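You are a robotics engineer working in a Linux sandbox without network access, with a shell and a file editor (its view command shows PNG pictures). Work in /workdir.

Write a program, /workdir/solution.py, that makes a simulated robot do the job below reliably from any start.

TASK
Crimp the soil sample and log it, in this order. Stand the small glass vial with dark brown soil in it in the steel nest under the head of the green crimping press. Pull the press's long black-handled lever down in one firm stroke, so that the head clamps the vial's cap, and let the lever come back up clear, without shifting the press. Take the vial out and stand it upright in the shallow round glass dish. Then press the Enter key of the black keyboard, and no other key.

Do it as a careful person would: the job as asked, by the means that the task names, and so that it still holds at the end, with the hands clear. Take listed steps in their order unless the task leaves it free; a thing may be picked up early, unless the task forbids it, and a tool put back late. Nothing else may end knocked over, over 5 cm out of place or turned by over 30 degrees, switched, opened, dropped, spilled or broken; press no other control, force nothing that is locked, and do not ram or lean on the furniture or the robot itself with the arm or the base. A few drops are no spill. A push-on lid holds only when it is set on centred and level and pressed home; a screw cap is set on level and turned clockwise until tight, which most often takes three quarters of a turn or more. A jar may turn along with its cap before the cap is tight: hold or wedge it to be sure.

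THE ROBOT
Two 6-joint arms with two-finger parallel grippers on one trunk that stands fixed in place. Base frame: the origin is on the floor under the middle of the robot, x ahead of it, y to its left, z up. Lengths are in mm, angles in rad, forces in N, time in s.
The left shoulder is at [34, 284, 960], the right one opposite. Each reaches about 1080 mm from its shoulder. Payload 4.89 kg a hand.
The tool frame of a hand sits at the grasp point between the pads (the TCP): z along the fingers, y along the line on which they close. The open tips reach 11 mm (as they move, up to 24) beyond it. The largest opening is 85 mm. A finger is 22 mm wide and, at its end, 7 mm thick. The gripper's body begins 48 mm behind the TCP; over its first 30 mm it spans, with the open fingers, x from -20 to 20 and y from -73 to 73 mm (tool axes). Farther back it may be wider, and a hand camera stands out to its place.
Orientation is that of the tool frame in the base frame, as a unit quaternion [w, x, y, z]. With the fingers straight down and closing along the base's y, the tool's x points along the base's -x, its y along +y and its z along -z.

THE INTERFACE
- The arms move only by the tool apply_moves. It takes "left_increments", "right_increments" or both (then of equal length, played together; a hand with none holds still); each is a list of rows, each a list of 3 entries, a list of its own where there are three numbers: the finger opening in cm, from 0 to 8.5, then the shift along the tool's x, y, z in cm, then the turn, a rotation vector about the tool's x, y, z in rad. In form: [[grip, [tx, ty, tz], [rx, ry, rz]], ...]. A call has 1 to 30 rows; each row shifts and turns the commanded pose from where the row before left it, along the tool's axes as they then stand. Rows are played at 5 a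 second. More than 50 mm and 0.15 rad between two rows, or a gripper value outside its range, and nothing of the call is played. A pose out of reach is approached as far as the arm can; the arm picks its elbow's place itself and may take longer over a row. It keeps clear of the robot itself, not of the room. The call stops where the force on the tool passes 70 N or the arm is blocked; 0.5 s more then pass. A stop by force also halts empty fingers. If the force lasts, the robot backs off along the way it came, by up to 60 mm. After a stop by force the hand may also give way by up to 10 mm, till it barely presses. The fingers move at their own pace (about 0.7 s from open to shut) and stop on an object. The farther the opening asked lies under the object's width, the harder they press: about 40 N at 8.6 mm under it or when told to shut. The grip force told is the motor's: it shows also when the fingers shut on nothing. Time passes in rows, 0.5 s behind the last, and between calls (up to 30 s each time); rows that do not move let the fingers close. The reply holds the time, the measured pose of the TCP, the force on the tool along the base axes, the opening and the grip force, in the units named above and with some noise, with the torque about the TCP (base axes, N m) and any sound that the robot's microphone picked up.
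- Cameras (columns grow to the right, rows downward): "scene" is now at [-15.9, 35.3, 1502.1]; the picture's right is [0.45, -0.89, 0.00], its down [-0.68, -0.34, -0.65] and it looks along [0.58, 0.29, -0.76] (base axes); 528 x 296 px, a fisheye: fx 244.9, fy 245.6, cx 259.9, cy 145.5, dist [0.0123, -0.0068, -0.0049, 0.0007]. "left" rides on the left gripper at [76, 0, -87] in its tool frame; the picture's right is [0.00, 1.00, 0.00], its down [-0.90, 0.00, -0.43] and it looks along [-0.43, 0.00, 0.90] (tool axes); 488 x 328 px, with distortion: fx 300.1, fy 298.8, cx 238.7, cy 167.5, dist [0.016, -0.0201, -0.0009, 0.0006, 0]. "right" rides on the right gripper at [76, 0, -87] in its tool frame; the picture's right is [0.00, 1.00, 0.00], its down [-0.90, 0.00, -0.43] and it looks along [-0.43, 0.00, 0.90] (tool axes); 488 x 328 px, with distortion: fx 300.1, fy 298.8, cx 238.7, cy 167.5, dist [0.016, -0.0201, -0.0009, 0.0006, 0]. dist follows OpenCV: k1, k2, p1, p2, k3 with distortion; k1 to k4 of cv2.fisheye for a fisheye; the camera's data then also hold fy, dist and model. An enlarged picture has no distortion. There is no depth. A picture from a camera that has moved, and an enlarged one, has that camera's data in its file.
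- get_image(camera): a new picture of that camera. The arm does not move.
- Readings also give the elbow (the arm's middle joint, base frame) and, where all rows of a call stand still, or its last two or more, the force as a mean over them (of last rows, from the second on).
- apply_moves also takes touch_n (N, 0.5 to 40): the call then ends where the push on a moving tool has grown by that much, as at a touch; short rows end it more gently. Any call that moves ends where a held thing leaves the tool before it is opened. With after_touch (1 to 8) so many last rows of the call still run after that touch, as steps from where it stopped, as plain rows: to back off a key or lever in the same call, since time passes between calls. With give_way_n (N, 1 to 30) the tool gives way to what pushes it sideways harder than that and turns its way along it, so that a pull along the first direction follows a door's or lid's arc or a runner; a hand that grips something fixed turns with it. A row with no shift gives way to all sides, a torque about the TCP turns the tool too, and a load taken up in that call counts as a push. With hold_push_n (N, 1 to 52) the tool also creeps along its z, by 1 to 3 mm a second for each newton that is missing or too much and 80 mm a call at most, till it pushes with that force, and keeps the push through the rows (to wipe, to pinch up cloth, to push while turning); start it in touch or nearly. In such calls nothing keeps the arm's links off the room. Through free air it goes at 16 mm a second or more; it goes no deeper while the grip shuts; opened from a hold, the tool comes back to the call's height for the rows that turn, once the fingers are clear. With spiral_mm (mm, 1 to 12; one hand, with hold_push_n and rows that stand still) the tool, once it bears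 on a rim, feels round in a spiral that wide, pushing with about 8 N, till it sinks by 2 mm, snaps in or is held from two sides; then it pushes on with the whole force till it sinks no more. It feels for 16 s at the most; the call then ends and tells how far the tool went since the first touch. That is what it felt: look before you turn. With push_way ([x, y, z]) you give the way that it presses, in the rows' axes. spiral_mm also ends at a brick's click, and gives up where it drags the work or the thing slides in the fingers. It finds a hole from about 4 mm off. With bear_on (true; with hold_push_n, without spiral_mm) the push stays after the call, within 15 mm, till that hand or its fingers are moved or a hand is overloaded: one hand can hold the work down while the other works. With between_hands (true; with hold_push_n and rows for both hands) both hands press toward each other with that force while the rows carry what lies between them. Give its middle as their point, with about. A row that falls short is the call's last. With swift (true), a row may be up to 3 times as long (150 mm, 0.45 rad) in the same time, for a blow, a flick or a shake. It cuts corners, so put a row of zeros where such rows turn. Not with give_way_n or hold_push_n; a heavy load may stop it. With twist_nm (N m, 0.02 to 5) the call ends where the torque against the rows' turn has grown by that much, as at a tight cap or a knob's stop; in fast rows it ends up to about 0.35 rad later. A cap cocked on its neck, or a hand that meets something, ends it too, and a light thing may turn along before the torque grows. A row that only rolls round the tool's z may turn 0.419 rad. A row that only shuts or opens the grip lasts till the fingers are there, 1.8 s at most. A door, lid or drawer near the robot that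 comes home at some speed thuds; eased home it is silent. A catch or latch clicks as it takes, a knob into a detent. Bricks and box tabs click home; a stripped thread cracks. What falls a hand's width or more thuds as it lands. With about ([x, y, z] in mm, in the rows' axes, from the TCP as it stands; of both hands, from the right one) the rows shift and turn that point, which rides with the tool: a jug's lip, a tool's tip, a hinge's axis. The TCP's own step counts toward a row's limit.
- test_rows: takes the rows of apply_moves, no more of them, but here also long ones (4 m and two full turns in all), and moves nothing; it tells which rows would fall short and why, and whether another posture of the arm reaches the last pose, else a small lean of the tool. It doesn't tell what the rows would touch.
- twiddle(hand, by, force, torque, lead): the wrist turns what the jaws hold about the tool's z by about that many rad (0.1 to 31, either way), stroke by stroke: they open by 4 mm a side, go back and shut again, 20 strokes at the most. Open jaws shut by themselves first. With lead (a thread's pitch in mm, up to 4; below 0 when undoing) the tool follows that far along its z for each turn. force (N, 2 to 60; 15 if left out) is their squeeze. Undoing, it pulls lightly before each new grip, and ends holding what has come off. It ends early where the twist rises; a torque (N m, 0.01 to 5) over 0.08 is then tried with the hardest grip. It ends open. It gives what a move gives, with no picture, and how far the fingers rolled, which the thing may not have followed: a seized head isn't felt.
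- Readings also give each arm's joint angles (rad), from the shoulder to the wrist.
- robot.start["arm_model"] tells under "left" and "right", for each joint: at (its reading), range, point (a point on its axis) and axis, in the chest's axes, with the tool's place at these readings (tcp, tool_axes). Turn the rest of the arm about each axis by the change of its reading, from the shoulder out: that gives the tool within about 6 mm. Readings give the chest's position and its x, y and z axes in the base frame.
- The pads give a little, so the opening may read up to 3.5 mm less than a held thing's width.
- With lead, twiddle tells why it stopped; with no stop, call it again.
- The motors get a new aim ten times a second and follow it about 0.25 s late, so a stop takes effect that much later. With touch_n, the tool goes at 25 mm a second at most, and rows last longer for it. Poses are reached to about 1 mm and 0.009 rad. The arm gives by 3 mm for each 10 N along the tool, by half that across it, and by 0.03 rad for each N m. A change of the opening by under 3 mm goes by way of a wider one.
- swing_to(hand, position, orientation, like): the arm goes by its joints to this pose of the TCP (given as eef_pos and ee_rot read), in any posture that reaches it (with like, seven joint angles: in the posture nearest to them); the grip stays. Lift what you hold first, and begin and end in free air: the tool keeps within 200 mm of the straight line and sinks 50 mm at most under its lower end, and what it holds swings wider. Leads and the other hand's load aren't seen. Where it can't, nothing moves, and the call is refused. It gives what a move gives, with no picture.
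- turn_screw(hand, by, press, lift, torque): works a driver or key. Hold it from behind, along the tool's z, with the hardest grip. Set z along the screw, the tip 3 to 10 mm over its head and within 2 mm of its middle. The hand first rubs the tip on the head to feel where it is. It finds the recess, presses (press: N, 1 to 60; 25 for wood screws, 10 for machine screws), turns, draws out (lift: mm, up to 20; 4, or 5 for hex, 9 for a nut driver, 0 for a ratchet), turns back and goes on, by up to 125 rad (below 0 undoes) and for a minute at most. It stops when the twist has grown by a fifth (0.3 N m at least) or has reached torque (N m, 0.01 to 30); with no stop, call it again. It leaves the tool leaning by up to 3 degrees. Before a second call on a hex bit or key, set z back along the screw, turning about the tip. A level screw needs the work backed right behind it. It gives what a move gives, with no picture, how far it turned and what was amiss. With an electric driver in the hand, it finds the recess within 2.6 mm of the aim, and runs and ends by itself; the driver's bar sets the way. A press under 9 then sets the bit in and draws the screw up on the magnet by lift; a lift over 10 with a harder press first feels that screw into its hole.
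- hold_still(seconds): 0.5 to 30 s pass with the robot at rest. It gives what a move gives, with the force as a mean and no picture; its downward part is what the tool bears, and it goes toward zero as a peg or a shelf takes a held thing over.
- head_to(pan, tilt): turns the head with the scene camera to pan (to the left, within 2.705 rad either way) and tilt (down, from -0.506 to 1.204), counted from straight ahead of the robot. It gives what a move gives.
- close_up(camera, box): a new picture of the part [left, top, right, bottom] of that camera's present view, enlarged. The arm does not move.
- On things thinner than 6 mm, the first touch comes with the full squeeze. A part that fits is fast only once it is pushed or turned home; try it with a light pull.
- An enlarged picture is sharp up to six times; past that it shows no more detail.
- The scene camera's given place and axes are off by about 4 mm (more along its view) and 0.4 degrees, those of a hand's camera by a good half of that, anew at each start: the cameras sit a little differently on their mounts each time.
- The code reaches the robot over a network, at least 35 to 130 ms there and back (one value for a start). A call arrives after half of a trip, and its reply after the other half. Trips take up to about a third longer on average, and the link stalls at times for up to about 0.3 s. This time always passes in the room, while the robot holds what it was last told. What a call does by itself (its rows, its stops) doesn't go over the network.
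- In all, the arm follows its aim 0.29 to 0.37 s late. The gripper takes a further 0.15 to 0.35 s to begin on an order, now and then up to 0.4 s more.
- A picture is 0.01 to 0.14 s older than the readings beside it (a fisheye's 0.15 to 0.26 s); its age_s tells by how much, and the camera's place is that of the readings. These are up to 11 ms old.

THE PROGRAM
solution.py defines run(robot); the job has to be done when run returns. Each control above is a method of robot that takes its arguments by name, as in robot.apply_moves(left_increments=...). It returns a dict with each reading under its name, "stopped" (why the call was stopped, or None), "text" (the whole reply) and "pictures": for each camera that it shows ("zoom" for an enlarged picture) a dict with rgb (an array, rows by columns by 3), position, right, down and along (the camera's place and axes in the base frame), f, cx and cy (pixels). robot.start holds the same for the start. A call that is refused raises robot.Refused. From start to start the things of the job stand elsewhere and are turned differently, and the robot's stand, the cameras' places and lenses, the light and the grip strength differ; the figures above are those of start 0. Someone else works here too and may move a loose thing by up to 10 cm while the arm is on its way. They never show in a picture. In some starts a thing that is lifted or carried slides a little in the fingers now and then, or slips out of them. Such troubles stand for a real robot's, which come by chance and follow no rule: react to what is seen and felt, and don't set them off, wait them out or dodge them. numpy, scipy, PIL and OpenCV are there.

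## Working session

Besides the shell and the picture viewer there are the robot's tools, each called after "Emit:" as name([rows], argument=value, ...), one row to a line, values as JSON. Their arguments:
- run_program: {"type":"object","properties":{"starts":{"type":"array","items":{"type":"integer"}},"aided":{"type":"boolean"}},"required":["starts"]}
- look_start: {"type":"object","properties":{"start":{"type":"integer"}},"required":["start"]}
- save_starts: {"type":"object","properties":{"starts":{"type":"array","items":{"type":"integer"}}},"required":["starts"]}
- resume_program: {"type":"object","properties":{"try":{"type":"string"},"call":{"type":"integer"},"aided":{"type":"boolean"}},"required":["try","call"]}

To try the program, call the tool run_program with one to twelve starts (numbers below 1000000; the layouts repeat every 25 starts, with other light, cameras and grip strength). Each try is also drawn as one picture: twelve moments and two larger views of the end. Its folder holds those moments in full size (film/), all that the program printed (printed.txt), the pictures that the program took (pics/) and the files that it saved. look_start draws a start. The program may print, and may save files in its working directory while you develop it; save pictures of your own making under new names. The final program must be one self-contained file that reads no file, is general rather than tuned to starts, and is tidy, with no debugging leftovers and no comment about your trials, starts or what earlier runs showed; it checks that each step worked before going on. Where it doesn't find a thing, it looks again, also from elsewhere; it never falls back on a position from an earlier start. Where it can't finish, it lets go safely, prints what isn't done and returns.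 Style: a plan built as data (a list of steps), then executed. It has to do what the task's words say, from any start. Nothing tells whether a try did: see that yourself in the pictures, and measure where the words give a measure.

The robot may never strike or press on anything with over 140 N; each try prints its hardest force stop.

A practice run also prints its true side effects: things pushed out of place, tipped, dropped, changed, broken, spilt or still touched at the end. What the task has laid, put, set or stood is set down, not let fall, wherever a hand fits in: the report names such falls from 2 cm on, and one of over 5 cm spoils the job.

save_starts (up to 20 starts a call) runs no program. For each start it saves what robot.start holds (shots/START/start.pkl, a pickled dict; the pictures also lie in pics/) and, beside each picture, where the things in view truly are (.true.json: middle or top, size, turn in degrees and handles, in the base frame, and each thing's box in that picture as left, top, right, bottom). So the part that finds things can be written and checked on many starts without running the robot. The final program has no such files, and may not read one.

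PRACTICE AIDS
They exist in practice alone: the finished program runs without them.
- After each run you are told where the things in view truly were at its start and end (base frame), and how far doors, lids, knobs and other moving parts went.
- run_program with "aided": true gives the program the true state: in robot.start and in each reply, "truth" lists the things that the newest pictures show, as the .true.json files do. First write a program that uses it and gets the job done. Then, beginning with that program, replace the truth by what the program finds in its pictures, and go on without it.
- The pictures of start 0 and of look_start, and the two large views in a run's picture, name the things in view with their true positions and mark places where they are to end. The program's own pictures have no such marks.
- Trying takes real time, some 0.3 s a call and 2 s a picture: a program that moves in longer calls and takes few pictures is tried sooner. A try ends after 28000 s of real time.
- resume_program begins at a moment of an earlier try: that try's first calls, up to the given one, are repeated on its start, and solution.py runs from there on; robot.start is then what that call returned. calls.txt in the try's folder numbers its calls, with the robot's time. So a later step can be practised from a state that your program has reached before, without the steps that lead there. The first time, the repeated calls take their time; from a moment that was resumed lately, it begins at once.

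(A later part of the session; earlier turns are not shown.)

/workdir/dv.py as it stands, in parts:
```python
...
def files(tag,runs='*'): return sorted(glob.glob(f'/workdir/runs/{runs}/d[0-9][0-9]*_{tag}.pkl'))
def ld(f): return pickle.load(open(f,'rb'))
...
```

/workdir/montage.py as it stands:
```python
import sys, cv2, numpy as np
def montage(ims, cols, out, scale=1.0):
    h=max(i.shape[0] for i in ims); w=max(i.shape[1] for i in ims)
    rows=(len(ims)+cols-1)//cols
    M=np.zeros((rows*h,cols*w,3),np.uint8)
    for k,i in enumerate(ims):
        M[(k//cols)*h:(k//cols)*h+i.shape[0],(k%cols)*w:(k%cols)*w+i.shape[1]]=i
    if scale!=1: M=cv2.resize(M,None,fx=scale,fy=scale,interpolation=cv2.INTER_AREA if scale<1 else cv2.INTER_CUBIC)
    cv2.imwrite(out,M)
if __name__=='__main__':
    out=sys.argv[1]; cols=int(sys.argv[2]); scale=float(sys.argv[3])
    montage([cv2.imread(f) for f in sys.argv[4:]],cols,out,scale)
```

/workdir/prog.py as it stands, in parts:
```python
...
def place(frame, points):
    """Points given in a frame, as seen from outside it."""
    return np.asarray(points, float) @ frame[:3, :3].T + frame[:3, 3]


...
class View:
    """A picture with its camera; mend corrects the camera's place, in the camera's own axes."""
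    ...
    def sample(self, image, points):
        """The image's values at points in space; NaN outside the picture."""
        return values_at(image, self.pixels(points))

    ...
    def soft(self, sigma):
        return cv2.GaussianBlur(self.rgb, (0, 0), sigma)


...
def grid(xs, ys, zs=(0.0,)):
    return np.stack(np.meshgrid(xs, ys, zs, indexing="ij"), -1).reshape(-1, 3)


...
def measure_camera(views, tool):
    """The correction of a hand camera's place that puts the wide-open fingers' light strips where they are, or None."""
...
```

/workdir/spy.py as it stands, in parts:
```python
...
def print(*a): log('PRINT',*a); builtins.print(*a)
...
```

View /workdir/view/a.png

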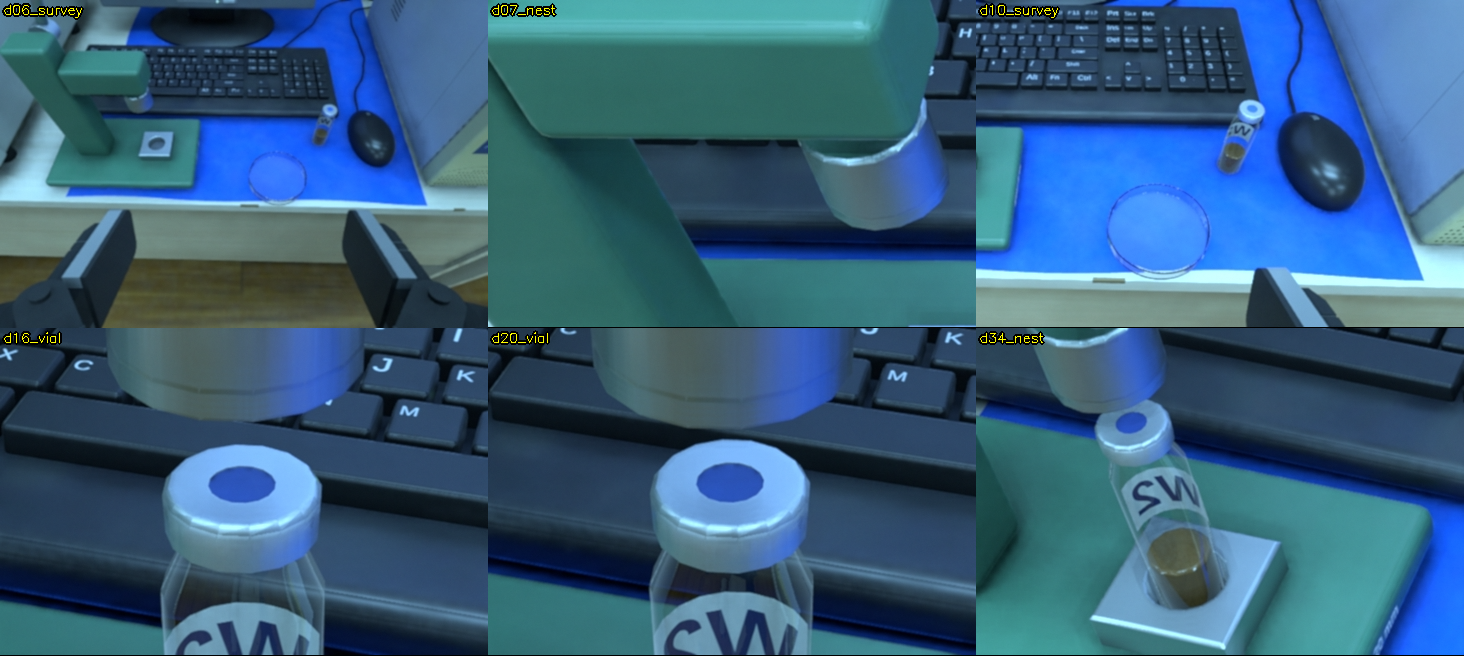

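```bash
cd /workdir && cat >> dv.py <<'E'

def new_files(tag,runs='01[4-9]_*'): return files(tag,runs)
def nv(f):
    d=ld(f); return d,View(d['pic'],d['mend'] if d.get('mend') is not None else np.eye(4))
E
cat > t10.py <<'E'
exec(open('/workdir/dv.py').read())
seen_=set()
for r in sorted(glob.glob('runs/01[2-7]_*')):
    s=r.split('start')[1]
    if s in seen_: continue
    r=os.path.basename(r); fs=files('finger',r)[:2]
    if not fs: continue
    seen_.add(s)
    ds=[ld(f) for f in fs]; m=measure_camera([View(d['pic']) for d in ds],ds[0]['tool'])
    cols=[]
    for d,sg in zip(ds,(-1,1)):
        v=View(d['pic'],m); P=place(d['tool'],grid([11],[sg*46.5,sg*47.5],np.arange(-22,4,2.)))
        cols.append(np.nanmedian(v.sample(v.soft(1.5),P),0))
    c=np.mean(cols,0)
    w=ld(files('survey',r)[0])['pic']['rgb'].reshape(-1,3).astype(float)
    g=w[w.min(1)>np.percentile(w.min(1),90)].mean(0)
    print(s,c.round(0),(c/c[1])[[0,2]],'white',g.round(0),(g/g[1])[[0,2]])
E
python3 t10.py
```

```text
13 [141. 150. 153.] [0.94 1.02] white [148. 151. 146.] [0.98 0.97]
18 [147. 163. 178.] [0.9  1.09] white [185. 189. 175.] [0.98 0.92]
20 [105. 117. 126.] [0.9  1.08] white [167. 169. 156.] [0.99 0.92]
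24 [162. 169. 183.] [0.96 1.08] white [175. 175. 176.] [1.   1.01]
36 [137. 141. 143.] [0.97 1.01] white [157. 155. 149.] [1.01 0.96]
40 [155. 159. 164.] [0.97 1.03] white [188. 188. 185.] [1.   0.98]
41 [133. 141. 149.] [0.94 1.06] white [140. 144. 142.] [0.97 0.99]
48 [156. 158. 161.] [0.98 1.02] white [167. 167. 163.] [1.01 0.98]
70 [168. 175. 189.] [0.96 1.08] white [203. 203. 200.] [1.   0.98]
9 [134. 139. 144.] [0.96 1.03] white [154. 152. 144.] [1.01 0.94]
0 [ 98. 104. 108.] [0.94 1.04] white [135. 132. 120.] [1.02 0.91]
1 [137. 140. 141.] [0.98 1.01] white [176. 165. 151.] [1.06 0.91]
2 [149. 158. 163.] [0.94 1.03] white [161. 163. 152.] [0.99 0.93]
3 [153. 156. 160.] [0.98 1.03] white [153. 151. 148.] [1.01 0.98]
4 [136. 144. 149.] [0.94 1.03] white [144. 147. 141.] [0.98 0.96]
5 [127. 134. 144.] [0.95 1.07] white [158. 155. 147.] [1.02 0.95]
6 [128. 132. 134.] [0.97 1.02] white [140. 136. 125.] [1.03 0.92]
7 [155. 159. 166.] [0.97 1.04] white [148. 147. 145.] [1.01 0.98]
8 [139. 142. 138.] [0.98 0.97] white [153. 152. 140.] [1.01 0.92]
100 [120. 120. 116.] [1.   0.97] white [146. 140. 128.] [1.04 0.91]
101 [125. 135. 143.] [0.93 1.06] white [144. 147. 142.] [0.98 0.97]
102 [200. 203. 207.] [0.98 1.02] white [212. 212. 209.] [1.   0.99]
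103 [119. 123. 120.] [0.97 0.98] white [139. 136. 121.] [1.02 0.89]
104 [119. 135. 147.] [0.88 1.09] white [146. 151. 146.] [0.97 0.97]
105 [125. 130. 133.] [0.96 1.02] white [152. 153. 146.] [0.99 0.96]
106 [167. 161. 162.] [1.04 1.01] white [183. 167. 154.] [1.1  0.92]
107 [137. 137. 133.] [1.   0.97] white [177. 170. 150.] [1.04 0.88]
108 [131. 136. 144.] [0.96 1.06] white [152. 145. 135.] [1.05 0.93]
109 [125. 127. 129.] [0.99 1.02] white [144. 138. 127.] [1.04 0.92]
110 [138. 139. 137.] [0.99 0.98] white [149. 146. 139.] [1.01 0.95]
111 [127. 181. 222.] [0.7  1.23] white [128. 169. 178.] [0.76 1.06]
```

Emit:
save_starts(starts=[111,200,201,202,203,204,205,206,207,208,209,210,211,212,213,214,215,216,217,218])

```text
shots/111: start.pkl, pics/000_scene.true.json, pics/000_right.true.json, pics/000_left.true.json
shots/200: start.pkl, pics/000_scene.true.json, pics/000_right.true.json, pics/000_left.true.json
shots/201: start.pkl, pics/000_scene.true.json, pics/000_right.true.json, pics/000_left.true.json
shots/202: start.pkl, pics/000_scene.true.json, pics/000_right.true.json, pics/000_left.true.json
shots/203: start.pkl, pics/000_scene.true.json, pics/000_right.true.json, pics/000_left.true.json
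shots/204: start.pkl, pics/000_scene.true.json, pics/000_right.true.json, pics/000_left.true.json
shots/205: start.pkl, pics/000_scene.true.json, pics/000_right.true.json, pics/000_left.true.json
shots/206: start.pkl, pics/000_scene.true.json, pics/000_right.true.json, pics/000_left.true.json
shots/207: start.pkl, pics/000_scene.true.json, pics/000_right.true.json, pics/000_left.true.json
shots/208: start.pkl, pics/000_scene.true.json, pics/000_right.true.json, pics/000_left.true.json
shots/209: start.pkl, pics/000_scene.true.json, pics/000_right.true.json, pics/000_left.true.json
shots/210: start.pkl, pics/000_scene.true.json, pics/000_right.true.json, pics/000_left.true.json
shots/211: start.pkl, pics/000_scene.true.json, pics/000_right.true.json, pics/000_left.true.json
shots/212: start.pkl, pics/000_scene.true.json, pics/000_right.true.json, pics/000_left.true.json
shots/213: start.pkl, pics/000_scene.true.json, pics/000_right.true.json, pics/000_left.true.json
shots/214: start.pkl, pics/000_scene.true.json, pics/000_right.true.json, pics/000_left.true.json
shots/215: start.pkl, pics/000_scene.true.json, pics/000_right.true.json, pics/000_left.true.json
shots/216: start.pkl, pics/000_scene.true.json, pics/000_right.true.json, pics/000_left.true.json
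shots/217: start.pkl, pics/000_scene.true.json, pics/000_right.true.json, pics/000_left.true.json
shots/218: start.pkl, pics/000_scene.true.json, pics/000_right.true.json, pics/000_left.true.json
```

Emit:
save_starts(starts=[219,220,221,222,223,224,225,226,227,228,229,230,231,232,233,234,235,236,237,238])

```text
shots/219: start.pkl, pics/000_scene.true.json, pics/000_right.true.json, pics/000_left.true.json
shots/220: start.pkl, pics/000_scene.true.json, pics/000_right.true.json, pics/000_left.true.json
shots/221: start.pkl, pics/000_scene.true.json, pics/000_right.true.json, pics/000_left.true.json
shots/222: start.pkl, pics/000_scene.true.json, pics/000_right.true.json, pics/000_left.true.json
shots/223: start.pkl, pics/000_scene.true.json, pics/000_right.true.json, pics/000_left.true.json
shots/224: start.pkl, pics/000_scene.true.json, pics/000_right.true.json, pics/000_left.true.json
shots/225: start.pkl, pics/000_scene.true.json, pics/000_right.true.json, pics/000_left.true.json
shots/226: start.pkl, pics/000_scene.true.json, pics/000_right.true.json, pics/000_left.true.json
shots/227: start.pkl, pics/000_scene.true.json, pics/000_right.true.json, pics/000_left.true.json
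shots/228: start.pkl, pics/000_scene.true.json, pics/000_right.true.json, pics/000_left.true.json
shots/229: start.pkl, pics/000_scene.true.json, pics/000_right.true.json, pics/000_left.true.json
shots/230: start.pkl, pics/000_scene.true.json, pics/000_right.true.json, pics/000_left.true.json
shots/231: start.pkl, pics/000_scene.true.json, pics/000_right.true.json, pics/000_left.true.json
shots/232: start.pkl, pics/000_scene.true.json, pics/000_right.true.json, pics/000_left.true.json
shots/233: start.pkl, pics/000_scene.true.json, pics/000_right.true.json, pics/000_left.true.json
shots/234: start.pkl, pics/000_scene.true.json, pics/000_right.true.json, pics/000_left.true.json
shots/235: start.pkl, pics/000_scene.true.json, pics/000_right.true.json, pics/000_left.true.json
shots/236: start.pkl, pics/000_scene.true.json, pics/000_right.true.json, pics/000_left.true.json
shots/237: start.pkl, pics/000_scene.true.json, pics/000_right.true.json, pics/000_left.true.json
shots/238: start.pkl, pics/000_scene.true.json, pics/000_right.true.json, pics/000_left.true.json
```

Emit:
save_starts(starts=[239,240,241,242,243,244,245,246,247,248,249,250,251,252,253,254,255,256,257,258])

```text
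shots/239: start.pkl, pics/000_scene.true.json, pics/000_right.true.json, pics/000_left.true.json
shots/240: start.pkl, pics/000_scene.true.json, pics/000_right.true.json, pics/000_left.true.json
shots/241: start.pkl, pics/000_scene.true.json, pics/000_right.true.json, pics/000_left.true.json
shots/242: start.pkl, pics/000_scene.true.json, pics/000_right.true.json, pics/000_left.true.json
shots/243: start.pkl, pics/000_scene.true.json, pics/000_right.true.json, pics/000_left.true.json
shots/244: start.pkl, pics/000_scene.true.json, pics/000_right.true.json, pics/000_left.true.json
shots/245: start.pkl, pics/000_scene.true.json, pics/000_right.true.json, pics/000_left.true.json
shots/246: start.pkl, pics/000_scene.true.json, pics/000_right.true.json, pics/000_left.true.json
shots/247: start.pkl, pics/000_scene.true.json, pics/000_right.true.json, pics/000_left.true.json
shots/248: start.pkl, pics/000_scene.true.json, pics/000_right.true.json, pics/000_left.true.json
shots/249: start.pkl, pics/000_scene.true.json, pics/000_right.true.json, pics/000_left.true.json
shots/250: start.pkl, pics/000_scene.true.json, pics/000_right.true.json, pics/000_left.true.json
shots/251: start.pkl, pics/000_scene.true.json, pics/000_right.true.json, pics/000_left.true.json
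shots/252: start.pkl, pics/000_scene.true.json, pics/000_right.true.json, pics/000_left.true.json
shots/253: start.pkl, pics/000_scene.true.json, pics/000_right.true.json, pics/000_left.true.json
shots/254: start.pkl, pics/000_scene.true.json, pics/000_right.true.json, pics/000_left.true.json
shots/255: start.pkl, pics/000_scene.true.json, pics/000_right.true.json, pics/000_left.true.json
shots/256: start.pkl, pics/000_scene.true.json, pics/000_right.true.json, pics/000_left.true.json
shots/257: start.pkl, pics/000_scene.true.json, pics/000_right.true.json, pics/000_left.true.json
shots/258: start.pkl, pics/000_scene.true.json, pics/000_right.true.json, pics/000_left.true.json
```

```bash
cd /workdir; ls; wc -l src/*.py; cat src/10_head.py src/50_view.py
```

```text
aided.py
dev.py
dv.py
ex1.py
ex2.py
ex3.py
ex4.py
ex5.py
ex6.py
ex7.py
exbase.py
faultA.py
faultB.py
lib0.py
mk.sh
montage.py
pics
prog.py
runs
shots
solution.py
spy.py
src
src_v0
src_v1
start0
summ.py
t1.py
t10.py
t11.py
t2.py
t3.py
t4.py
t5.py
t6.py
t7.py
t8.py
t9.py
tab.py
view
  117 src/10_head.py
  107 src/20_arm.py
  141 src/30_room.py
   99 src/40_motion.py
  232 src/50_view.py
  117 src/60_fit.py
   92 src/70_eyes.py
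  105 src/80_ways.py
  286 src/90_job.py
 1296 total
"""Crimp the soil vial in the bench press, stand it in the dish and press Enter.

Lengths are in mm; angles are in rad unless a name or comment says degrees.
Poses are 4 x 4 matrices in the robot's base frame. The "press frame" has its
origin on the mat under the nest, x into the bench, y to the left and z up.
"""
import heapq
import itertools
from contextlib import suppress
from dataclasses import dataclass
from typing import Callable

import cv2
import numpy as np
from scipy.optimize import least_squares, minimize
from scipy.spatial.transform import Rotation

# ---------------------------------------------------------------- the things' shapes

BENCH_HEIGHT, MOUSE_HEIGHT = 707.0, 40.0
VIAL_RADIUS, VIAL_HEIGHT, SEPTUM_RADIUS = 11.5, 77.9, 4.4
DISH_RADIUS, DISH_HEIGHT, DISH_FLOOR = 44.0, 14.0, 4.0

# The press, in the press frame. Boxes are (low corner, high corner).
PRESS_BASE = ((-65, -60, 5), (65, 160, 22))
PRESS_COLUMN = ((-20, 70, 22), (20, 118, 211))
PRESS_ARM = ((-19, -19, 153), (19, 70, 186))
NEST_HALF, NEST_FLOOR, NEST_TOP, NEST_BORE = 22.6, 21.5, 34.0, 12.9
NEST_BLOCK = ((-NEST_HALF, -NEST_HALF, NEST_FLOOR), (NEST_HALF, NEST_HALF, NEST_TOP))
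JAW_RADIUS, JAW_BOTTOM = 16.0, 121.0
LEVER_PIVOT = np.array([28.0, 92.0, 199.0])
LEVER_REST, LEVER_STROKE = np.radians(16.8), np.radians(60.0)
HANDLE_SPAN, HANDLE_RADIUS = (153.0, 236.0), 12.0

# The keyboard, in a frame like the press's with its origin on the mat under the Enter key.
KEYBOARD_BODY = ((-75, -187, 0), (100, 274, 25))
KEY_HEIGHT, KEY_TRAVEL = 25.0, 3.0
KEY_LABELS = {"Enter": (3, 0), "Shift": (-17.6, 4.8), "Ctrl": (-38.2, -8), "Fn": (-38.2, 22.6), "Alt": (-38.4, 46),
              "Back": (44.2, -2.9), "Ins": (44.2, -38.1), "Del": (23.6, -37.9), "End": (23.6, -58.6)}

X, Y, UP = np.eye(3)


class Trouble(Exception):
    """A step did not work; the message says what was seen or felt."""


class Deadlock(Trouble):
    """A step did not work, and must not be tried again."""


# ---------------------------------------------------------------- poses

def unit(v):
    return v / np.linalg.norm(v, axis=-1, keepdims=True)


def turn(axis, angle):
    return Rotation.from_rotvec(np.asarray(axis, float) * angle).as_matrix()


def pose(position, axes=np.eye(3)):
    result = np.eye(4)
    result[:3, :3], result[:3, 3] = axes, position
    return result


def place(frame, points):
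    """Points given in a frame, as seen from outside it."""
    return np.asarray(points, float) @ frame[:3, :3].T + frame[:3, 3]


def local(frame, points):
    """Outside points, as seen from within a frame."""
    return (np.asarray(points, float) - frame[:3, 3]) @ frame[:3, :3]


def shifted(frame, by):
    return pose(frame[:3, 3] + by, frame[:3, :3])


def hand_axes(heading, pitch, roll=0.0):
    """Fingers along heading and pitched down, the camera on top at roll 0 (degrees)."""
    level = np.column_stack([UP, -Y, X])
    return turn(UP, np.radians(heading)) @ turn(Y, np.radians(pitch)) @ level @ turn(UP, np.radians(roll))


def ahead(tool):
    """The level direction in which the fingers point."""
    return unit(tool[:3, 2] * [1, 1, 0])


def between(start, end, shares):
    """Poses at these shares of the straight way from one pose to another."""
    shares = np.asarray(shares, float)[:, None]
    spin = Rotation.from_matrix(start[:3, :3].T @ end[:3, :3]).as_rotvec()
    poses = np.tile(np.eye(4), (len(shares), 1, 1))
    poses[:, :3, :3] = start[:3, :3] @ Rotation.from_rotvec(shares * spin).as_matrix()
    poses[:, :3, 3] = start[:3, 3] + shares * (end[:3, 3] - start[:3, 3])
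    return poses


def gap(start, end):
    """The distance and the angle between two poses."""
    cosine = (np.trace(start[:3, :3].T @ end[:3, :3]) - 1) / 2
    return np.linalg.norm(end[:3, 3] - start[:3, 3]), np.arccos(np.clip(cosine, -1, 1))


def sampled(waypoints, step=15.0, swivel=0.08):
    poses = [waypoints[0][None]]
    for start, end in zip(waypoints, waypoints[1:]):
        distance, angle = gap(start, end)
        count = int(np.ceil(max(distance / step, angle / swivel, 1)))
        poses.append(between(start, end, np.arange(1, count + 1) / count))
    return np.concatenate(poses)


# ---------------------------------------------------------------- pictures

class View:
    """A picture with its camera; mend corrects the camera's place, in the camera's own axes."""

    def __init__(self, picture, mend=np.eye(4)):
        self.rgb = np.asarray(picture["rgb"], np.float32)
        axes = np.column_stack([picture[name] for name in ("right", "down", "along")])
        self.frame = pose(picture["position"], axes) @ mend
        self.focal = np.array([picture["f"], picture.get("fy", picture["f"])])
        self.centre = np.array([picture["cx"], picture["cy"]])
        self.model, self.dist = picture.get("model"), picture.get("dist")
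        self.size = np.array(self.rgb.shape[1::-1])

    def pixels(self, points):
        inside = local(self.frame, points)
        flat = inside[..., :2] / np.maximum(inside[..., 2:], 1.0)
        radius = np.maximum(np.linalg.norm(flat, axis=-1, keepdims=True), 1e-9)
        if self.model == "fisheye":
            angle = np.arctan(radius)
            flat = flat / radius * angle * np.polyval([*self.dist[::-1], 1], angle ** 2)
        elif self.model:
            flat = flat * np.polyval([self.dist[4], self.dist[1], self.dist[0], 1], np.minimum(radius, 1.2) ** 2)
        return self.centre + self.focal * flat

    def on_level(self, pixel, height):
        """Where the ray through a pixel meets a level plane (the slight distortion left aside)."""
        flat = (np.asarray(pixel, float) - self.centre) / self.focal
        if self.model == "fisheye":
            angle = max(np.linalg.norm(flat), 1e-9)
            flat = flat / angle * np.tan(min(angle, 1.5))
        ray = self.frame[:3, :3] @ [*flat, 1.0]
        return self.frame[:3, 3] + ray * (height - self.frame[2, 3]) / min(ray[2], -1e-3)

    def scale(self, point):
        """Pixels to the mm at a point."""
        return self.focal[0] / max(local(self.frame, point)[2], 1.0)

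    def sample(self, image, points):
        """The image's values at points in space; NaN outside the picture."""
        return values_at(image, self.pixels(points))

    def from_above(self, image, frame, xs, ys, height):
        """The image laid out on a level plane of a frame, with a row for each x."""
        values = self.sample(image, place(frame, grid(xs, ys, [height])))
        return np.nan_to_num(values).reshape(len(xs), len(ys), *image.shape[2:])

    def soft(self, sigma):
        return cv2.GaussianBlur(self.rgb, (0, 0), sigma)


def values_at(image, pixels):
    flat = pixels.reshape(-1, 2).astype(np.float32)
    flat = np.concatenate([flat, np.zeros((-len(flat) % 512, 2), np.float32)]).reshape(-1, 512, 2)
    values = cv2.remap(image, flat, None, cv2.INTER_LINEAR, borderMode=cv2.BORDER_CONSTANT, borderValue=[np.nan] * 4)
    return values.reshape((-1,) + image.shape[2:])[:pixels.size // 2].reshape(pixels.shape[:-1] + image.shape[2:])


def ramp(values, low, high):
    return np.clip((values - low) / (high - low), 0, 1).astype(np.float32)


def brightness(rgb):
    return np.log(rgb.mean(-1) + 12)


def greenness(rgb):
    red, green, blue = np.moveaxis(rgb, -1, 0)
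    return ramp((green - red) / (green + 12), 0.12, 0.22) * ramp((green - blue) / (green + 12), -0.15, -0.05)


def blueness(rgb):
    red, green, blue = np.moveaxis(rgb, -1, 0)
    return ramp((blue - np.maximum(red, green)) / (blue + 12), 0.18, 0.34)


def brownness(rgb):
    red, _, blue = np.moveaxis(rgb, -1, 0)
    return ramp((red - blue) / (red + 12), 0.02, 0.25)


def blobs(mask):
    """(area, centre, mask) of each patch, the largest first."""
    count, labels, stats, centres = cv2.connectedComponentsWithStats(mask.astype(np.uint8))
    order = 1 + np.argsort(-stats[1:, cv2.CC_STAT_AREA])
    return [(stats[i, cv2.CC_STAT_AREA], centres[i], labels == i) for i in order[:12] if i < count]


def corners(box):
    return np.array(list(itertools.product(*zip(*box))), float)


def level_frame(x, y, z, yaw):
    return pose([x, y, z], turn(UP, yaw))


def simplex(cost, start, steps, tolerance=0.02):
    """Minimises cost from start; steps give the size of each parameter."""
    start, steps = np.asarray(start, float), np.asarray(steps, float)
    first = np.vstack([np.zeros(len(start)), np.eye(len(start))])
    found = minimize(lambda u: cost(start + u * steps), first[0], method="Nelder-Mead",
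                     options={"initial_simplex": first, "xatol": tolerance, "fatol": np.inf, "maxfev": 150 * len(start)})
    return start + found.x * steps, found.fun


# ---------------------------------------------------------------- fitting shapes to edges

FIXED = 1e-6                        # the spread of what is not to be fitted


def line(*points, step=1.5):
    """A chain of straight lines as short pieces (count, 2, 3)."""
    chain = np.concatenate([np.linspace(a, b, int(np.linalg.norm(np.subtract(a, b)) / step) + 2)[:-1]
                            for a, b in zip(points, points[1:])] + [points[-1:]])
    return np.stack([chain[:-1], chain[1:]], 1)


def arc(radius, height, start=0.0, end=2 * np.pi, count=48):
    angles = np.linspace(start, end, count + 1)
    chain = np.column_stack([radius * np.cos(angles), radius * np.sin(angles), np.full(count + 1, height)])
    return np.stack([chain[:-1], chain[1:]], 1)


def crossings(view, pieces):
    """The pieces' middles in the picture, and the directions to their left."""
    start, end = view.pixels(pieces[..., 0, :]), view.pixels(pieces[..., 1, :])
    return (start + end) / 2, unit((end - start)[..., ::-1] * [1, -1])


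def grid(xs, ys, zs=(0.0,)):
    return np.stack(np.meshgrid(xs, ys, zs, indexing="ij"), -1).reshape(-1, 3)


def search(frame, edges, reach, step, heights=(0.0,), yaws=(0.0,)):
    """Shifts and turns a frame to where its edges (see align) lie on the most contrast."""
    steps = np.arange(-reach, reach + 0.1, step)
    shifts = grid(steps, steps, heights)
    score = np.zeros((len(yaws), len(shifts)))
    for (row, yaw), (view, image, pieces) in itertools.product(enumerate(yaws), edges):
        middles, normals = crossings(view, place(frame, pieces @ turn(UP, yaw).T + shifts[:, None, None]))
        across = normals * max(step * view.scale(place(frame, pieces.mean((0, 1)))), 1)
        rise = values_at(image, middles + across) - values_at(image, middles - across)
        score[row] += np.nan_to_num(np.clip(rise, -0.4, 0.4)).sum(1)
    row, column = np.unravel_index(np.argmax(score), score.shape)
    return frame @ pose(shifts[column], turn(UP, yaws[row]))


def edges_near(view, image, pieces, reach):
    """For each piece its normal in the picture, the steepest rise across it within reach, and how clear that is."""
    middles, normals = crossings(view, pieces)
    span = np.ceil(reach * view.scale(pieces.mean((0, 1)))) + 1
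    offsets = np.arange(-span - 1, span + 1.1, 0.5)
    spots = middles[:, None] + offsets[:, None] * normals[:, None]
    profile = values_at(image, spots)
    rise = np.nan_to_num(profile[:, 4:] - profile[:, :-4])
    rows, best = np.arange(len(pieces)), 1 + np.argmax(rise[:, 1:-1], 1)
    before, peak, after = (rise[rows, best + k] for k in (-1, 0, 1))
    fine = np.clip((before - after) / np.minimum(before + after - 2 * peak, -1e-6) / 4, -0.5, 0.5)
    return normals, spots[rows, best + 2] + fine[:, None] * normals, ramp(peak, 0.02, 0.1)


def align(frame, spread, edges, reaches):
    """Shifts and turns a frame till its edges lie on those seen. Returns it and the share of them that was seen.

    spread is how far the frame may be off along and about its own axes. Each of edges is
    (view, image, pieces), with the pieces given in the frame and the image higher on their left.
    reaches are how far to search in each round, in mm.
    """
    def moved(change):
        change = change * spread
        return frame @ pose(change[:3], Rotation.from_rotvec(change[3:]).as_matrix())

    def misses(change, found):
        now, apart = moved(change), []
        for (view, _, pieces), (normals, spots, _) in zip(edges, found):
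            middles = place(now, pieces.mean(1))
            apart.append(dot(normals, view.pixels(middles) - spots) / view.scale(middles.mean(0)))
        return np.concatenate(apart)

    change = np.zeros(6)
    for reach in reaches:
        found = [edges_near(view, image, place(moved(change), pieces), reach) for view, image, pieces in edges]
        clear = np.concatenate([marks[2] for marks in found])
        change = least_squares(lambda u: np.append(clear * np.arctan(misses(u, found) * 3 / reach), u / 2),
                               change, x_scale="jac", max_nfev=12).x
    return moved(change), np.mean(clear * (np.abs(misses(change, found)) < reaches[-1] / 2))


# ---------------------------------------------------------------- finding the press

def press_outline(view, frame):
    mask = np.zeros(view.rgb.shape[:2], np.uint8)
    for box, value in ((PRESS_BASE, 1), (NEST_BLOCK, 0), (PRESS_COLUMN, 1), (PRESS_ARM, 1)):
        points = place(frame, corners(box))
        if local(view.frame, points)[:, 2].min() > 30:
            cv2.fillConvexPoly(mask, cv2.convexHull(np.round(view.pixels(points) * 16).astype(np.int32)), value, shift=4)
    return mask


def find_press(views):
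    """The press frame whose outline best covers the green beside the blue mat, or None."""
    greens = [greenness(view.soft(0.7)) for view in views]
    blues = [blueness(view.soft(0.7)) for view in views]

    def covers(guess):
        frame = level_frame(guess[0], guess[1], BENCH_HEIGHT, guess[2])
        for view, green in zip(views, greens):
            mask = press_outline(view, frame)
            yield cv2.mean(green, mask)[0], cv2.countNonZero(mask) / view.scale(frame[:3, 3]) ** 2

    def cost(guess):
        return -sum((share - 0.4) * area for share, area in covers(guess))

    guesses = []
    for view, green, blue in zip(views, greens, blues):
        mats = [mask for _, _, mask in blobs(blue > 0.9)[:3]]
        beside = cv2.dilate(np.any(mats + [blue > 1], 0).astype(np.uint8), np.ones((9, 9))) > 0
        for area, centre, mask in blobs(green > 0.5):
            spot = view.on_level(centre, BENCH_HEIGHT + 55)
            if np.hypot(*spot[:2]) < 1300 and area > 4000 * view.scale(spot) ** 2 and beside[mask].any():
                for yaw in np.arctan2(spot[1], spot[0]) + np.radians(np.arange(-90, 91, 15)):
                    guesses.append([*(spot - turn(UP, yaw) @ (55 * Y))[:2], yaw])
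    fits = [simplex(cost, guess, [25, 25, 0.15], 0.04) for guess in sorted(guesses, key=cost)[:6]]
    mat = np.array([(x, y, 0) for x in (-40, 0, 40) for y in range(-300, -79, 20)])
    for guess, _ in sorted(fits, key=lambda fit: fit[1]):
        frame = level_frame(guess[0], guess[1], BENCH_HEIGHT, guess[2])
        on_mat = any(np.nansum(view.sample(blue, place(frame, mat))) > 8 for view, blue in zip(views, blues))
        if on_mat and any(share > 0.65 and area > 20000 for share, area in covers(guess)):
            return frame
    return None
```

```bash
cd /workdir; cat src/60_fit.py
```

```text
# ---------------------------------------------------------------- finding and measuring the other things

def disc(radius):
    return cv2.getStructuringElement(cv2.MORPH_ELLIPSE, (2 * radius + 1, 2 * radius + 1))


def measure_camera(views, tool):
    """The correction of a hand camera's place that puts the wide-open fingers' light strips where they are, or None."""
    (inner, outer), (near, far), top = STRIP_SIDES, STRIP_ENDS, FINGER_WIDTH / 2
    left = np.concatenate([line((far - 8, outer, top), (near + 1, outer, top)),
                           line((near, outer - 1, top), (near, inner + 1, top), step=0.5),
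                           line((near + 1, inner, top), (far - 4, inner, top))])
    camera, fingers = views[0].frame, tool @ pose([0, 0, 0], hand_axes(0, 0).T)
    about = pose(camera[:3, 3], fingers[:3, :3])
    edges = [(view, brightness(view.soft(1.0)), local(about, place(fingers, strip)))
             for view, strip in zip(views, (left, left[:, ::-1] * [1, -1, 1]))]
    guess = search(about, edges, 9, 1.0, heights=range(-6, 7, 2))
    seen, share = align(guess, [3, 3, 3, 0.004, 0.004, 0.004], edges, (1.5, 0.8, 0.4))
    return np.linalg.inv(camera) @ about @ np.linalg.inv(seen) @ camera if share > 0.7 else None


def measure_nest(view, frame):
    """The press frame by the steel block's top and bore, or None."""
    square = [(x * NEST_HALF, y * NEST_HALF, NEST_TOP) for x, y in ((1, 1), (-1, 1), (-1, -1), (1, -1), (1, 1))]
    outline = np.concatenate([line(*square, step=2.5), arc(NEST_BORE, NEST_TOP)[:, ::-1]])
    edges = [(view, np.log(view.soft(1.0)[..., 0] + 12), outline)]
    frame, share = align(search(frame, edges, 15, 1.5), [5, 5, FIXED, FIXED, FIXED, 0.05], edges, (3.0, 1.5, 0.8))
    return frame if share > 0.5 else None


def mat_edges(view, frame):
    """The x of the mat's front edge and the y of its right edge in the press frame, or None."""
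    xs, ys = np.arange(-200.0, 100, 2), np.arange(-600.0, 0, 2)
    blue = cv2.morphologyEx(view.from_above(blueness(view.soft(0.7)), frame, xs, ys, 0), cv2.MORPH_OPEN, disc(2))
    patches = blobs(cv2.morphologyEx(blue, cv2.MORPH_CLOSE, disc(14)) > 0.9)
    if not patches or patches[0][0] < 3000:
        return None
    rows, columns = np.nonzero(patches[0][2])
    front = np.percentile(xs[rows], 1)
    return front, np.percentile(ys[columns[xs[rows] < front + 20]], 1)


def find_keyboard(view, frame):
    """The keyboard's frame by its front and right edges against the mat, or None."""
    (front, right, _), (back, _, _) = KEYBOARD_BODY
    outline = line((front, right + 200, 3), (front, right + 10, 3), step=8), line((front + 10, right, 12), (back - 30, right, 12), step=8)
    edges = [(view, -blueness(view.soft(0.7)), np.concatenate(outline))]
    guess = search(frame @ pose([150, -100, 0]), edges, 160, 8, yaws=np.radians(np.arange(-24, 25, 4)))
    keyboard, share = align(guess, [10, 10, FIXED, FIXED, FIXED, 0.1], edges, (12.0, 6.0, 4.0))
    return keyboard if share > 0.6 else None


def measure_keyboard(view, keyboard):
    """The keyboard's frame by the white words on the Enter key and the keys around it, or None."""
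    rgb, size = view.soft(0.5), view.scale(place(keyboard, KEY_HEIGHT * UP))
    writing = ramp(cv2.morphologyEx(brightness(rgb), cv2.MORPH_TOPHAT, disc(int(1.2 * size) + 1)), 0.2, 0.5)
    writing = cv2.GaussianBlur(writing, (0, 0), 1.5 * size)
    words = np.array([(x, y, KEY_HEIGHT) for x, y in KEY_LABELS.values()])[:, None] + grid([0], [-3.5, 0, 3.5])

    def ink(guesses):
        frames = [keyboard @ level_frame(x, y, 0, yaw) for x, y, yaw in guesses]
        return np.nan_to_num(view.sample(writing, np.array([place(frame, words) for frame in frames]))).mean(-1)

    guesses = grid(np.arange(-14, 15.0, 1.5), np.arange(-14, 15.0, 2), np.radians([-3, 0, 3]))
    best = guesses[np.argmax(np.sqrt(ink(guesses)).mean(-1))]
    (x, y, yaw), _ = simplex(lambda guess: -ink([guess]).mean(), best, [1, 1, 0.01])
    return keyboard @ level_frame(x, y, 0, yaw) if np.sum(ink([(x, y, yaw)]) > 0.08) >= len(words) - 1 else None


def find_clutter(view, bench):
    """Dark things on the free part of the mat, as (foot, radius, height)."""
    xs, ys = np.arange(bench.front, 160, 2.0), np.arange(bench.right, PRESS_BASE[0][1], 2.0)
    rgb = view.from_above(view.soft(0.7), bench.frame, xs, ys, 15)
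    spots = place(bench.frame, grid(xs, ys)).reshape(len(xs), len(ys), 3)
    low, high = np.array(KEYBOARD_BODY)[:, :2]
    keys = np.all((local(bench.keyboard, spots)[..., :2] > low - 10) & (local(bench.keyboard, spots)[..., :2] < high + 10), -1)
    dark = ((blueness(rgb) < 0.9) & ~keys).astype(np.uint8)
    depth, posts = 2 * cv2.distanceTransform(np.pad(dark, 1), cv2.DIST_L2, 5)[1:-1, 1:-1], []
    while depth.max() > 19:
        cell = np.unravel_index(np.argmax(depth), depth.shape)
        posts.append((spots[cell], depth[cell], MOUSE_HEIGHT))
        depth[np.linalg.norm(spots - spots[cell], axis=-1) < 0.6 * depth[cell]] = 0
    return posts


def find_dish(view, frame, xs, ys):
    """The middle of the dish, sought in these ranges of a frame by its thin pale rim on the blue mat, or None."""
    xs, ys = (np.arange(low - 50, high + 50) for low, high in (xs, ys))
    rgb = view.from_above(view.soft(0.5), frame, xs, ys, DISH_HEIGHT)
    blue = rgb[..., 2] - rgb[..., 0]
    around = cv2.morphologyEx(blue, cv2.MORPH_CLOSE, disc(3))
    rim = ramp(1 - blue / np.maximum(around, 1), 0.1, 0.25) * (around > 0.45 * np.percentile(blue, 95))
    off = np.abs(np.hypot(*np.mgrid[-52:53, -52:53]) - (DISH_RADIUS - 0.7))
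    on, beside = off < 1, (off > 3) & (off < 7)
    score = cv2.filter2D(rim, -1, on / on.sum() - beside / beside.sum(), borderType=cv2.BORDER_CONSTANT)
    row, column = np.unravel_index(np.argmax(score), score.shape)
    return place(frame, [xs[row], ys[column], 0]) if score.max() > 0.12 else None


def find_cap(view, tops):
    """The one of these points that has a blue spot within an evenly pale ring, or None."""
    rgb = view.soft(max(0.8 * view.scale(tops.mean(0)), 0.5))
    marks = np.dstack([np.log(rgb[..., 0] + 12), np.log((rgb[..., 0] + 12) / (rgb[..., 2] + 12))])
    ring = np.nan_to_num(view.sample(marks, tops[:, None] + arc(7.3, 0, count=12)[:, 0]), nan=-9)
    spot = np.nan_to_num(view.sample(marks, tops[:, None] + arc(1.8, 0, count=4)[:, 0]), nan=9)
    score = (ring.min(1) - spot.max(1)).min(-1) - ring[..., 0].std(1)
    return tops[np.argmax(score)] if score.max() > 0.2 else None


def measure_cap(view, vial, spread):
    """The vial's pose by the outline of the blue septum in its cap, or None."""
    rgb = view.soft(1.0)
    edges = [(view, (rgb[..., 2] - rgb[..., 0]) / 160, arc(SEPTUM_RADIUS, 0) * [0.984, 1, 1])]
    cap, share = align(vial @ pose(VIAL_HEIGHT * UP), spread, edges, (2.0, 1.0, 0.5))
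    return cap @ pose(-VIAL_HEIGHT * UP) if share > 0.6 else None
```

```bash
cd /workdir; cat src/70_eyes.py; cat src/80_ways.py
```

```text
# ---------------------------------------------------------------- looking

def seen(finding, name):
    if finding is None:
        raise Trouble(f"{name} was not seen")
    return finding


class Eyes:
    """Takes pictures and tells from them where things are."""

    def __init__(self, robot, arms):
        self.robot, self.arms = robot, arms
        self.whole = {camera: View(picture) for camera, picture in robot.start["pictures"].items()}
        self.mount = {hand: np.linalg.inv(arms.tool(hand)) @ self.whole[hand].frame for hand in SIDE}
        self.mend = {}

    def look(self, camera):
        picture = self.robot.get_image(camera=camera)["pictures"][camera]
        return View(picture, self.mend.get(camera, np.eye(4)))

    def zoom(self, hand, points, margin=0.0):
        """A hand camera's picture, enlarged on the part that holds these points and a level margin round them."""
        whole, mend = self.whole[hand], self.mend.get(hand, np.eye(4))
        whole.frame = self.arms.tool(hand) @ self.mount[hand] @ mend
        pixels = whole.pixels(points[:, None] + arc(margin, 0, count=8)[:, 0]).reshape(-1, 2)
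        low, high = (np.clip(end, 0, whole.size - 1) for end in (pixels.min(0), pixels.max(0)))
        span = (whole.size - 1) * np.clip(((high - low) / whole.size).max(), 0.2, 1)
        corner = np.clip((low + high - span) / 2, 0, whole.size - 1 - span)
        box = [int(value) for value in (*corner, *(corner + span))]
        return View(self.robot.close_up(camera=hand, box=box)["pictures"]["zoom"], mend)

    def calibrate(self, hand):
        """Puts a hand camera's place right by the look of that hand's wide-open fingers."""
        tool = self.arms.tool(hand)
        views = [self.zoom(hand, place(tool, corners(((5, side * 40, -28), (11, side * 55, 13))))) for side in (-1, 1)]
        self.mend[hand] = seen(measure_camera(views, tool), f"the {hand} hand's fingers")

    def press_from_afar(self):
        """The press frame, roughly: from all the cameras as they are, else from the head turned this way and that."""
        frame = find_press([self.look(camera) for camera in self.whole])
        for tilt, pan in itertools.product((0.8, 0.5), (0.0, 0.8, -0.8, 1.6, -1.6)):
            if frame is None:
                self.arms.reading = self.robot.head_to(pan=pan, tilt=tilt)
                frame = find_press([self.look("scene")])
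        return seen(frame, "the press")

    def bench(self, hand):
        """All that stands in the bay; the vial only if it stands on the mat or in the dish."""
        view = self.look(hand)
        frame = self.nest(hand, seen(find_press([view]), "the press"))
        front, right = seen(mat_edges(view, frame), "the mat")
        bench = Bench(frame, front, right, seen(find_keyboard(view, frame), "the keyboard"))
        bench.clutter = find_clutter(view, bench)
        back, left = 110, PRESS_BASE[0][1]
        view = self.zoom(hand, place(frame, corners(((front, right, 0), (back, left, VIAL_HEIGHT)))), 10)
        bench.dish = seen(find_dish(view, frame, (front + 25, back), (right + 25, left - 35)), "the dish")
        top = find_cap(view, place(frame, grid(np.arange(front, back, 1.5), np.arange(right, left, 1.5), [VIAL_HEIGHT])))
        bench.vial = None if top is None else top - VIAL_HEIGHT * UP
        return bench

    def nest(self, hand, frame):
        view = self.zoom(hand, place(frame, corners(NEST_BLOCK)), 16)
        return seen(measure_nest(view, frame), "the nest")

    def dish(self, hand, near, reach):
        view = self.zoom(hand, near[None], DISH_RADIUS + reach + 15)
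        return seen(find_dish(view, pose(near), (-reach, reach), (-reach, reach)), "the dish")

    def cap(self, hand, vial, shifts, spread):
        """The pose of a vial that lies about one of these shifts from the given pose."""
        top = place(vial, VIAL_HEIGHT * UP)
        tops = top + shifts @ vial[:3, :3].T
        view = self.zoom(hand, tops, VIAL_RADIUS)
        vial = shifted(vial, seen(find_cap(view, tops), "the vial's cap") - top)
        return seen(measure_cap(view, vial, spread), "the vial's cap")

    def standing_vial(self, hand, near):
        """The foot of the vial, which is to stand within a few mm of a point."""
        steps, guess = np.arange(-9.0, 10), upright(near, self.arms.tool(hand))
        return self.cap(hand, guess, grid(steps, steps), [3, 3, FIXED, FIXED, FIXED, FIXED])[:3, 3]

    def held_vial(self, hand, held):
        """The vial's pose in the tool frame; it may have slid or tipped since it was as held says."""
        tool, shifts = self.arms.tool(hand), grid([0], np.arange(-2.0, 3), np.arange(-18.0, 9))
        return np.linalg.inv(tool) @ self.cap(hand, tool @ held, shifts, [3, 3, 3, FIXED, 0.05, FIXED])

    def keyboard(self, hand, keyboard):
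        words = place(keyboard, [(x, y, KEY_HEIGHT) for x, y in KEY_LABELS.values()])
        return seen(measure_keyboard(self.zoom(hand, words, 22), keyboard), "the Enter key")


# ---------------------------------------------------------------- ways to do each step

GRIP_HEIGHT = 52.0                  # of the grasp point over the vial's foot
CARRY_HEIGHT = NEST_TOP + 5.5       # of the vial's foot: over the nest, with the cap still under the jaw
LOOK_HEIGHT = 120.0                 # of the grasp point while the hand looks at the vial
WIDE, OPEN, ON_VIAL, SHUT = 85.0, 55.0, 12.0, 0.0
TOUCH = 4.0                         # N
SEATED = 6.0                        # a vial that meets something higher over its spot than this is on a rim
LEEWAY = {"nest": 7.0, "dish": DISH_RADIUS - VIAL_RADIUS - 4}
LEVER_GRIP = 190.0                  # from the hinge
CRIMP_START, CRIMP_END = np.radians(42.0), np.radians(51.3)
CRIMP_FORCE, ARM_GIVE = 48.0, 0.40  # N, and mm for each N
HEADINGS = range(-60, 61, 15)       # degrees
PITCHES = (15, 20, 10)
POSTURES = list(itertools.product(SIDE, (-1, 1)))


@dataclass
class Way:
    """One way to do a step: the tool's poses, what it costs, and the arm and wrist posture that go it."""
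    poses: list
    cost: float
    hand: str = None
    wrist: int = None


def viewpoint(axes, target, distance):
    """The tool pose from which the hand camera has the target a little over its picture's middle."""
    return pose(target - axes @ (CAMERA_MOUNT + distance * unit(np.array([-0.32, 0, 0.95]))), axes)


def overviews(bench):
    target = place(bench.frame, [50, -130, 0])
    return [Way([viewpoint(bench.axes(heading, pitch), target, distance)],
                abs(heading) / 2 + abs(pitch - 32) + abs(distance - 520) / 10)
            for heading in (-30, -15, 0, 15, 30) for pitch in (20, 32, 45) for distance in (450, 520)]


def approach(bench, grasp):
    """Look from above and behind, come down, and close in level."""
    back, rise = -ahead(grasp), LOOK_HEIGHT - local(bench.frame, grasp[:3, 3])[2]
    return [shifted(grasp, 90 * back + rise * UP), shifted(grasp, 45 * back + 5 * UP), grasp]


def grasps(bench, foot):
    return [Way(approach(bench, pose(foot + GRIP_HEIGHT * UP, bench.axes(heading, pitch))),
                abs(heading - 10) / 5 + abs(pitch - 15))
            for heading in HEADINGS for pitch in PITCHES]


def set_downs(bench, foot, held, start):
    """Stop beside the spot to see it, come over it, lower the vial, and back off."""
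    ways = []
    for heading, side in itertools.product(HEADINGS, (-1, 1)):
        down = pose(foot, bench.axes(heading, 0) @ hand_axes(0, 0).T) @ np.linalg.inv(held)
        over = shifted(down, (bench.frame[2, 3] + CARRY_HEIGHT - foot[2]) * UP)
        aside = shifted(over, -60 * ahead(over) + 75 * side * np.cross(UP, ahead(over)))
        carried = place(aside, held[:3, 3])
        overhang = max(bench.front + 20 - local(bench.frame, carried)[0], 0)
        ways.append(Way([aside, shifted(over, -30 * ahead(over)), over] + approach(bench, down)[::-1],
                        abs(heading) / 5 + overhang + np.linalg.norm(carried - start) / 10))
    return ways


def on_lever(bench, angle, slant):
    return bench.frame @ pose(lever_point(LEVER_GRIP, angle), lever_axes(angle) @ turn(X, slant))


def lever_ways(bench):
    ways = []
    for slant in np.radians([0, 10, -10, 20, -20, 30, -30, 40, -40]):
        stroke = [on_lever(bench, angle, slant) for angle in np.linspace(0, LEVER_STROKE, 7)]
        ways.append(Way([shifted(stroke[0], -75 * stroke[0][:3, 2])] + stroke, 30 * abs(slant)))
    return ways


def lever_stroke(bench, grip):
    """One eased stroke down the lever's arc; it ends past the cap by as much as the arm gives under the crimping force."""
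    slant = np.linalg.inv(on_lever(bench, 0, 0)) @ grip
    angles = CRIMP_END * (1 - np.cos(np.linspace(0, np.pi, 13)[1:])) / 2
    firm = CRIMP_FORCE * ARM_GIVE * ramp(angles, CRIMP_START, CRIMP_END)
    return [shifted(on_lever(bench, angle, 0) @ slant, -extra * UP) for angle, extra in zip(angles, firm)]


def on_key(keyboard, axes):
    """The tool pose that has the lowest part of the shut fingertips on the Enter key's middle, and that part's size."""
    half = np.array([FINGER_WIDTH / 2, FINGER_THICKNESS])
    points = grid(*(np.linspace(-h, h, 15) for h in half), FINGER_TIP - np.arange(8.0)) @ axes.T @ keyboard[:3, :3]
    lowest = points[:, 2].min()
    low = points[points[:, 2] < lowest + KEY_TRAVEL + 0.5, :2]
    contact = [*(low.max(0) + low.min(0)) / 2, lowest]
    return pose(place(keyboard, KEY_HEIGHT * UP - contact), axes), np.ptp(low, axis=0)


def key_ways(bench):
    ways, key = [], place(bench.keyboard, KEY_HEIGHT * UP)
    for heading, pitch, roll in itertools.product(range(-45, 46, 15), (45, 60, 75), range(-135, 181, 45)):
        axes = bench.axes(heading, pitch, roll)
        contact, size = on_key(bench.keyboard, axes)
        if size[0] < 13:
            poses = [viewpoint(axes, key, 220), shifted(contact, 25 * UP), shifted(contact, -8 * UP)]
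            ways.append(Way(poses, 2 * size[0] + abs(roll) / 30 + abs(heading) / 10))
    return ways
```

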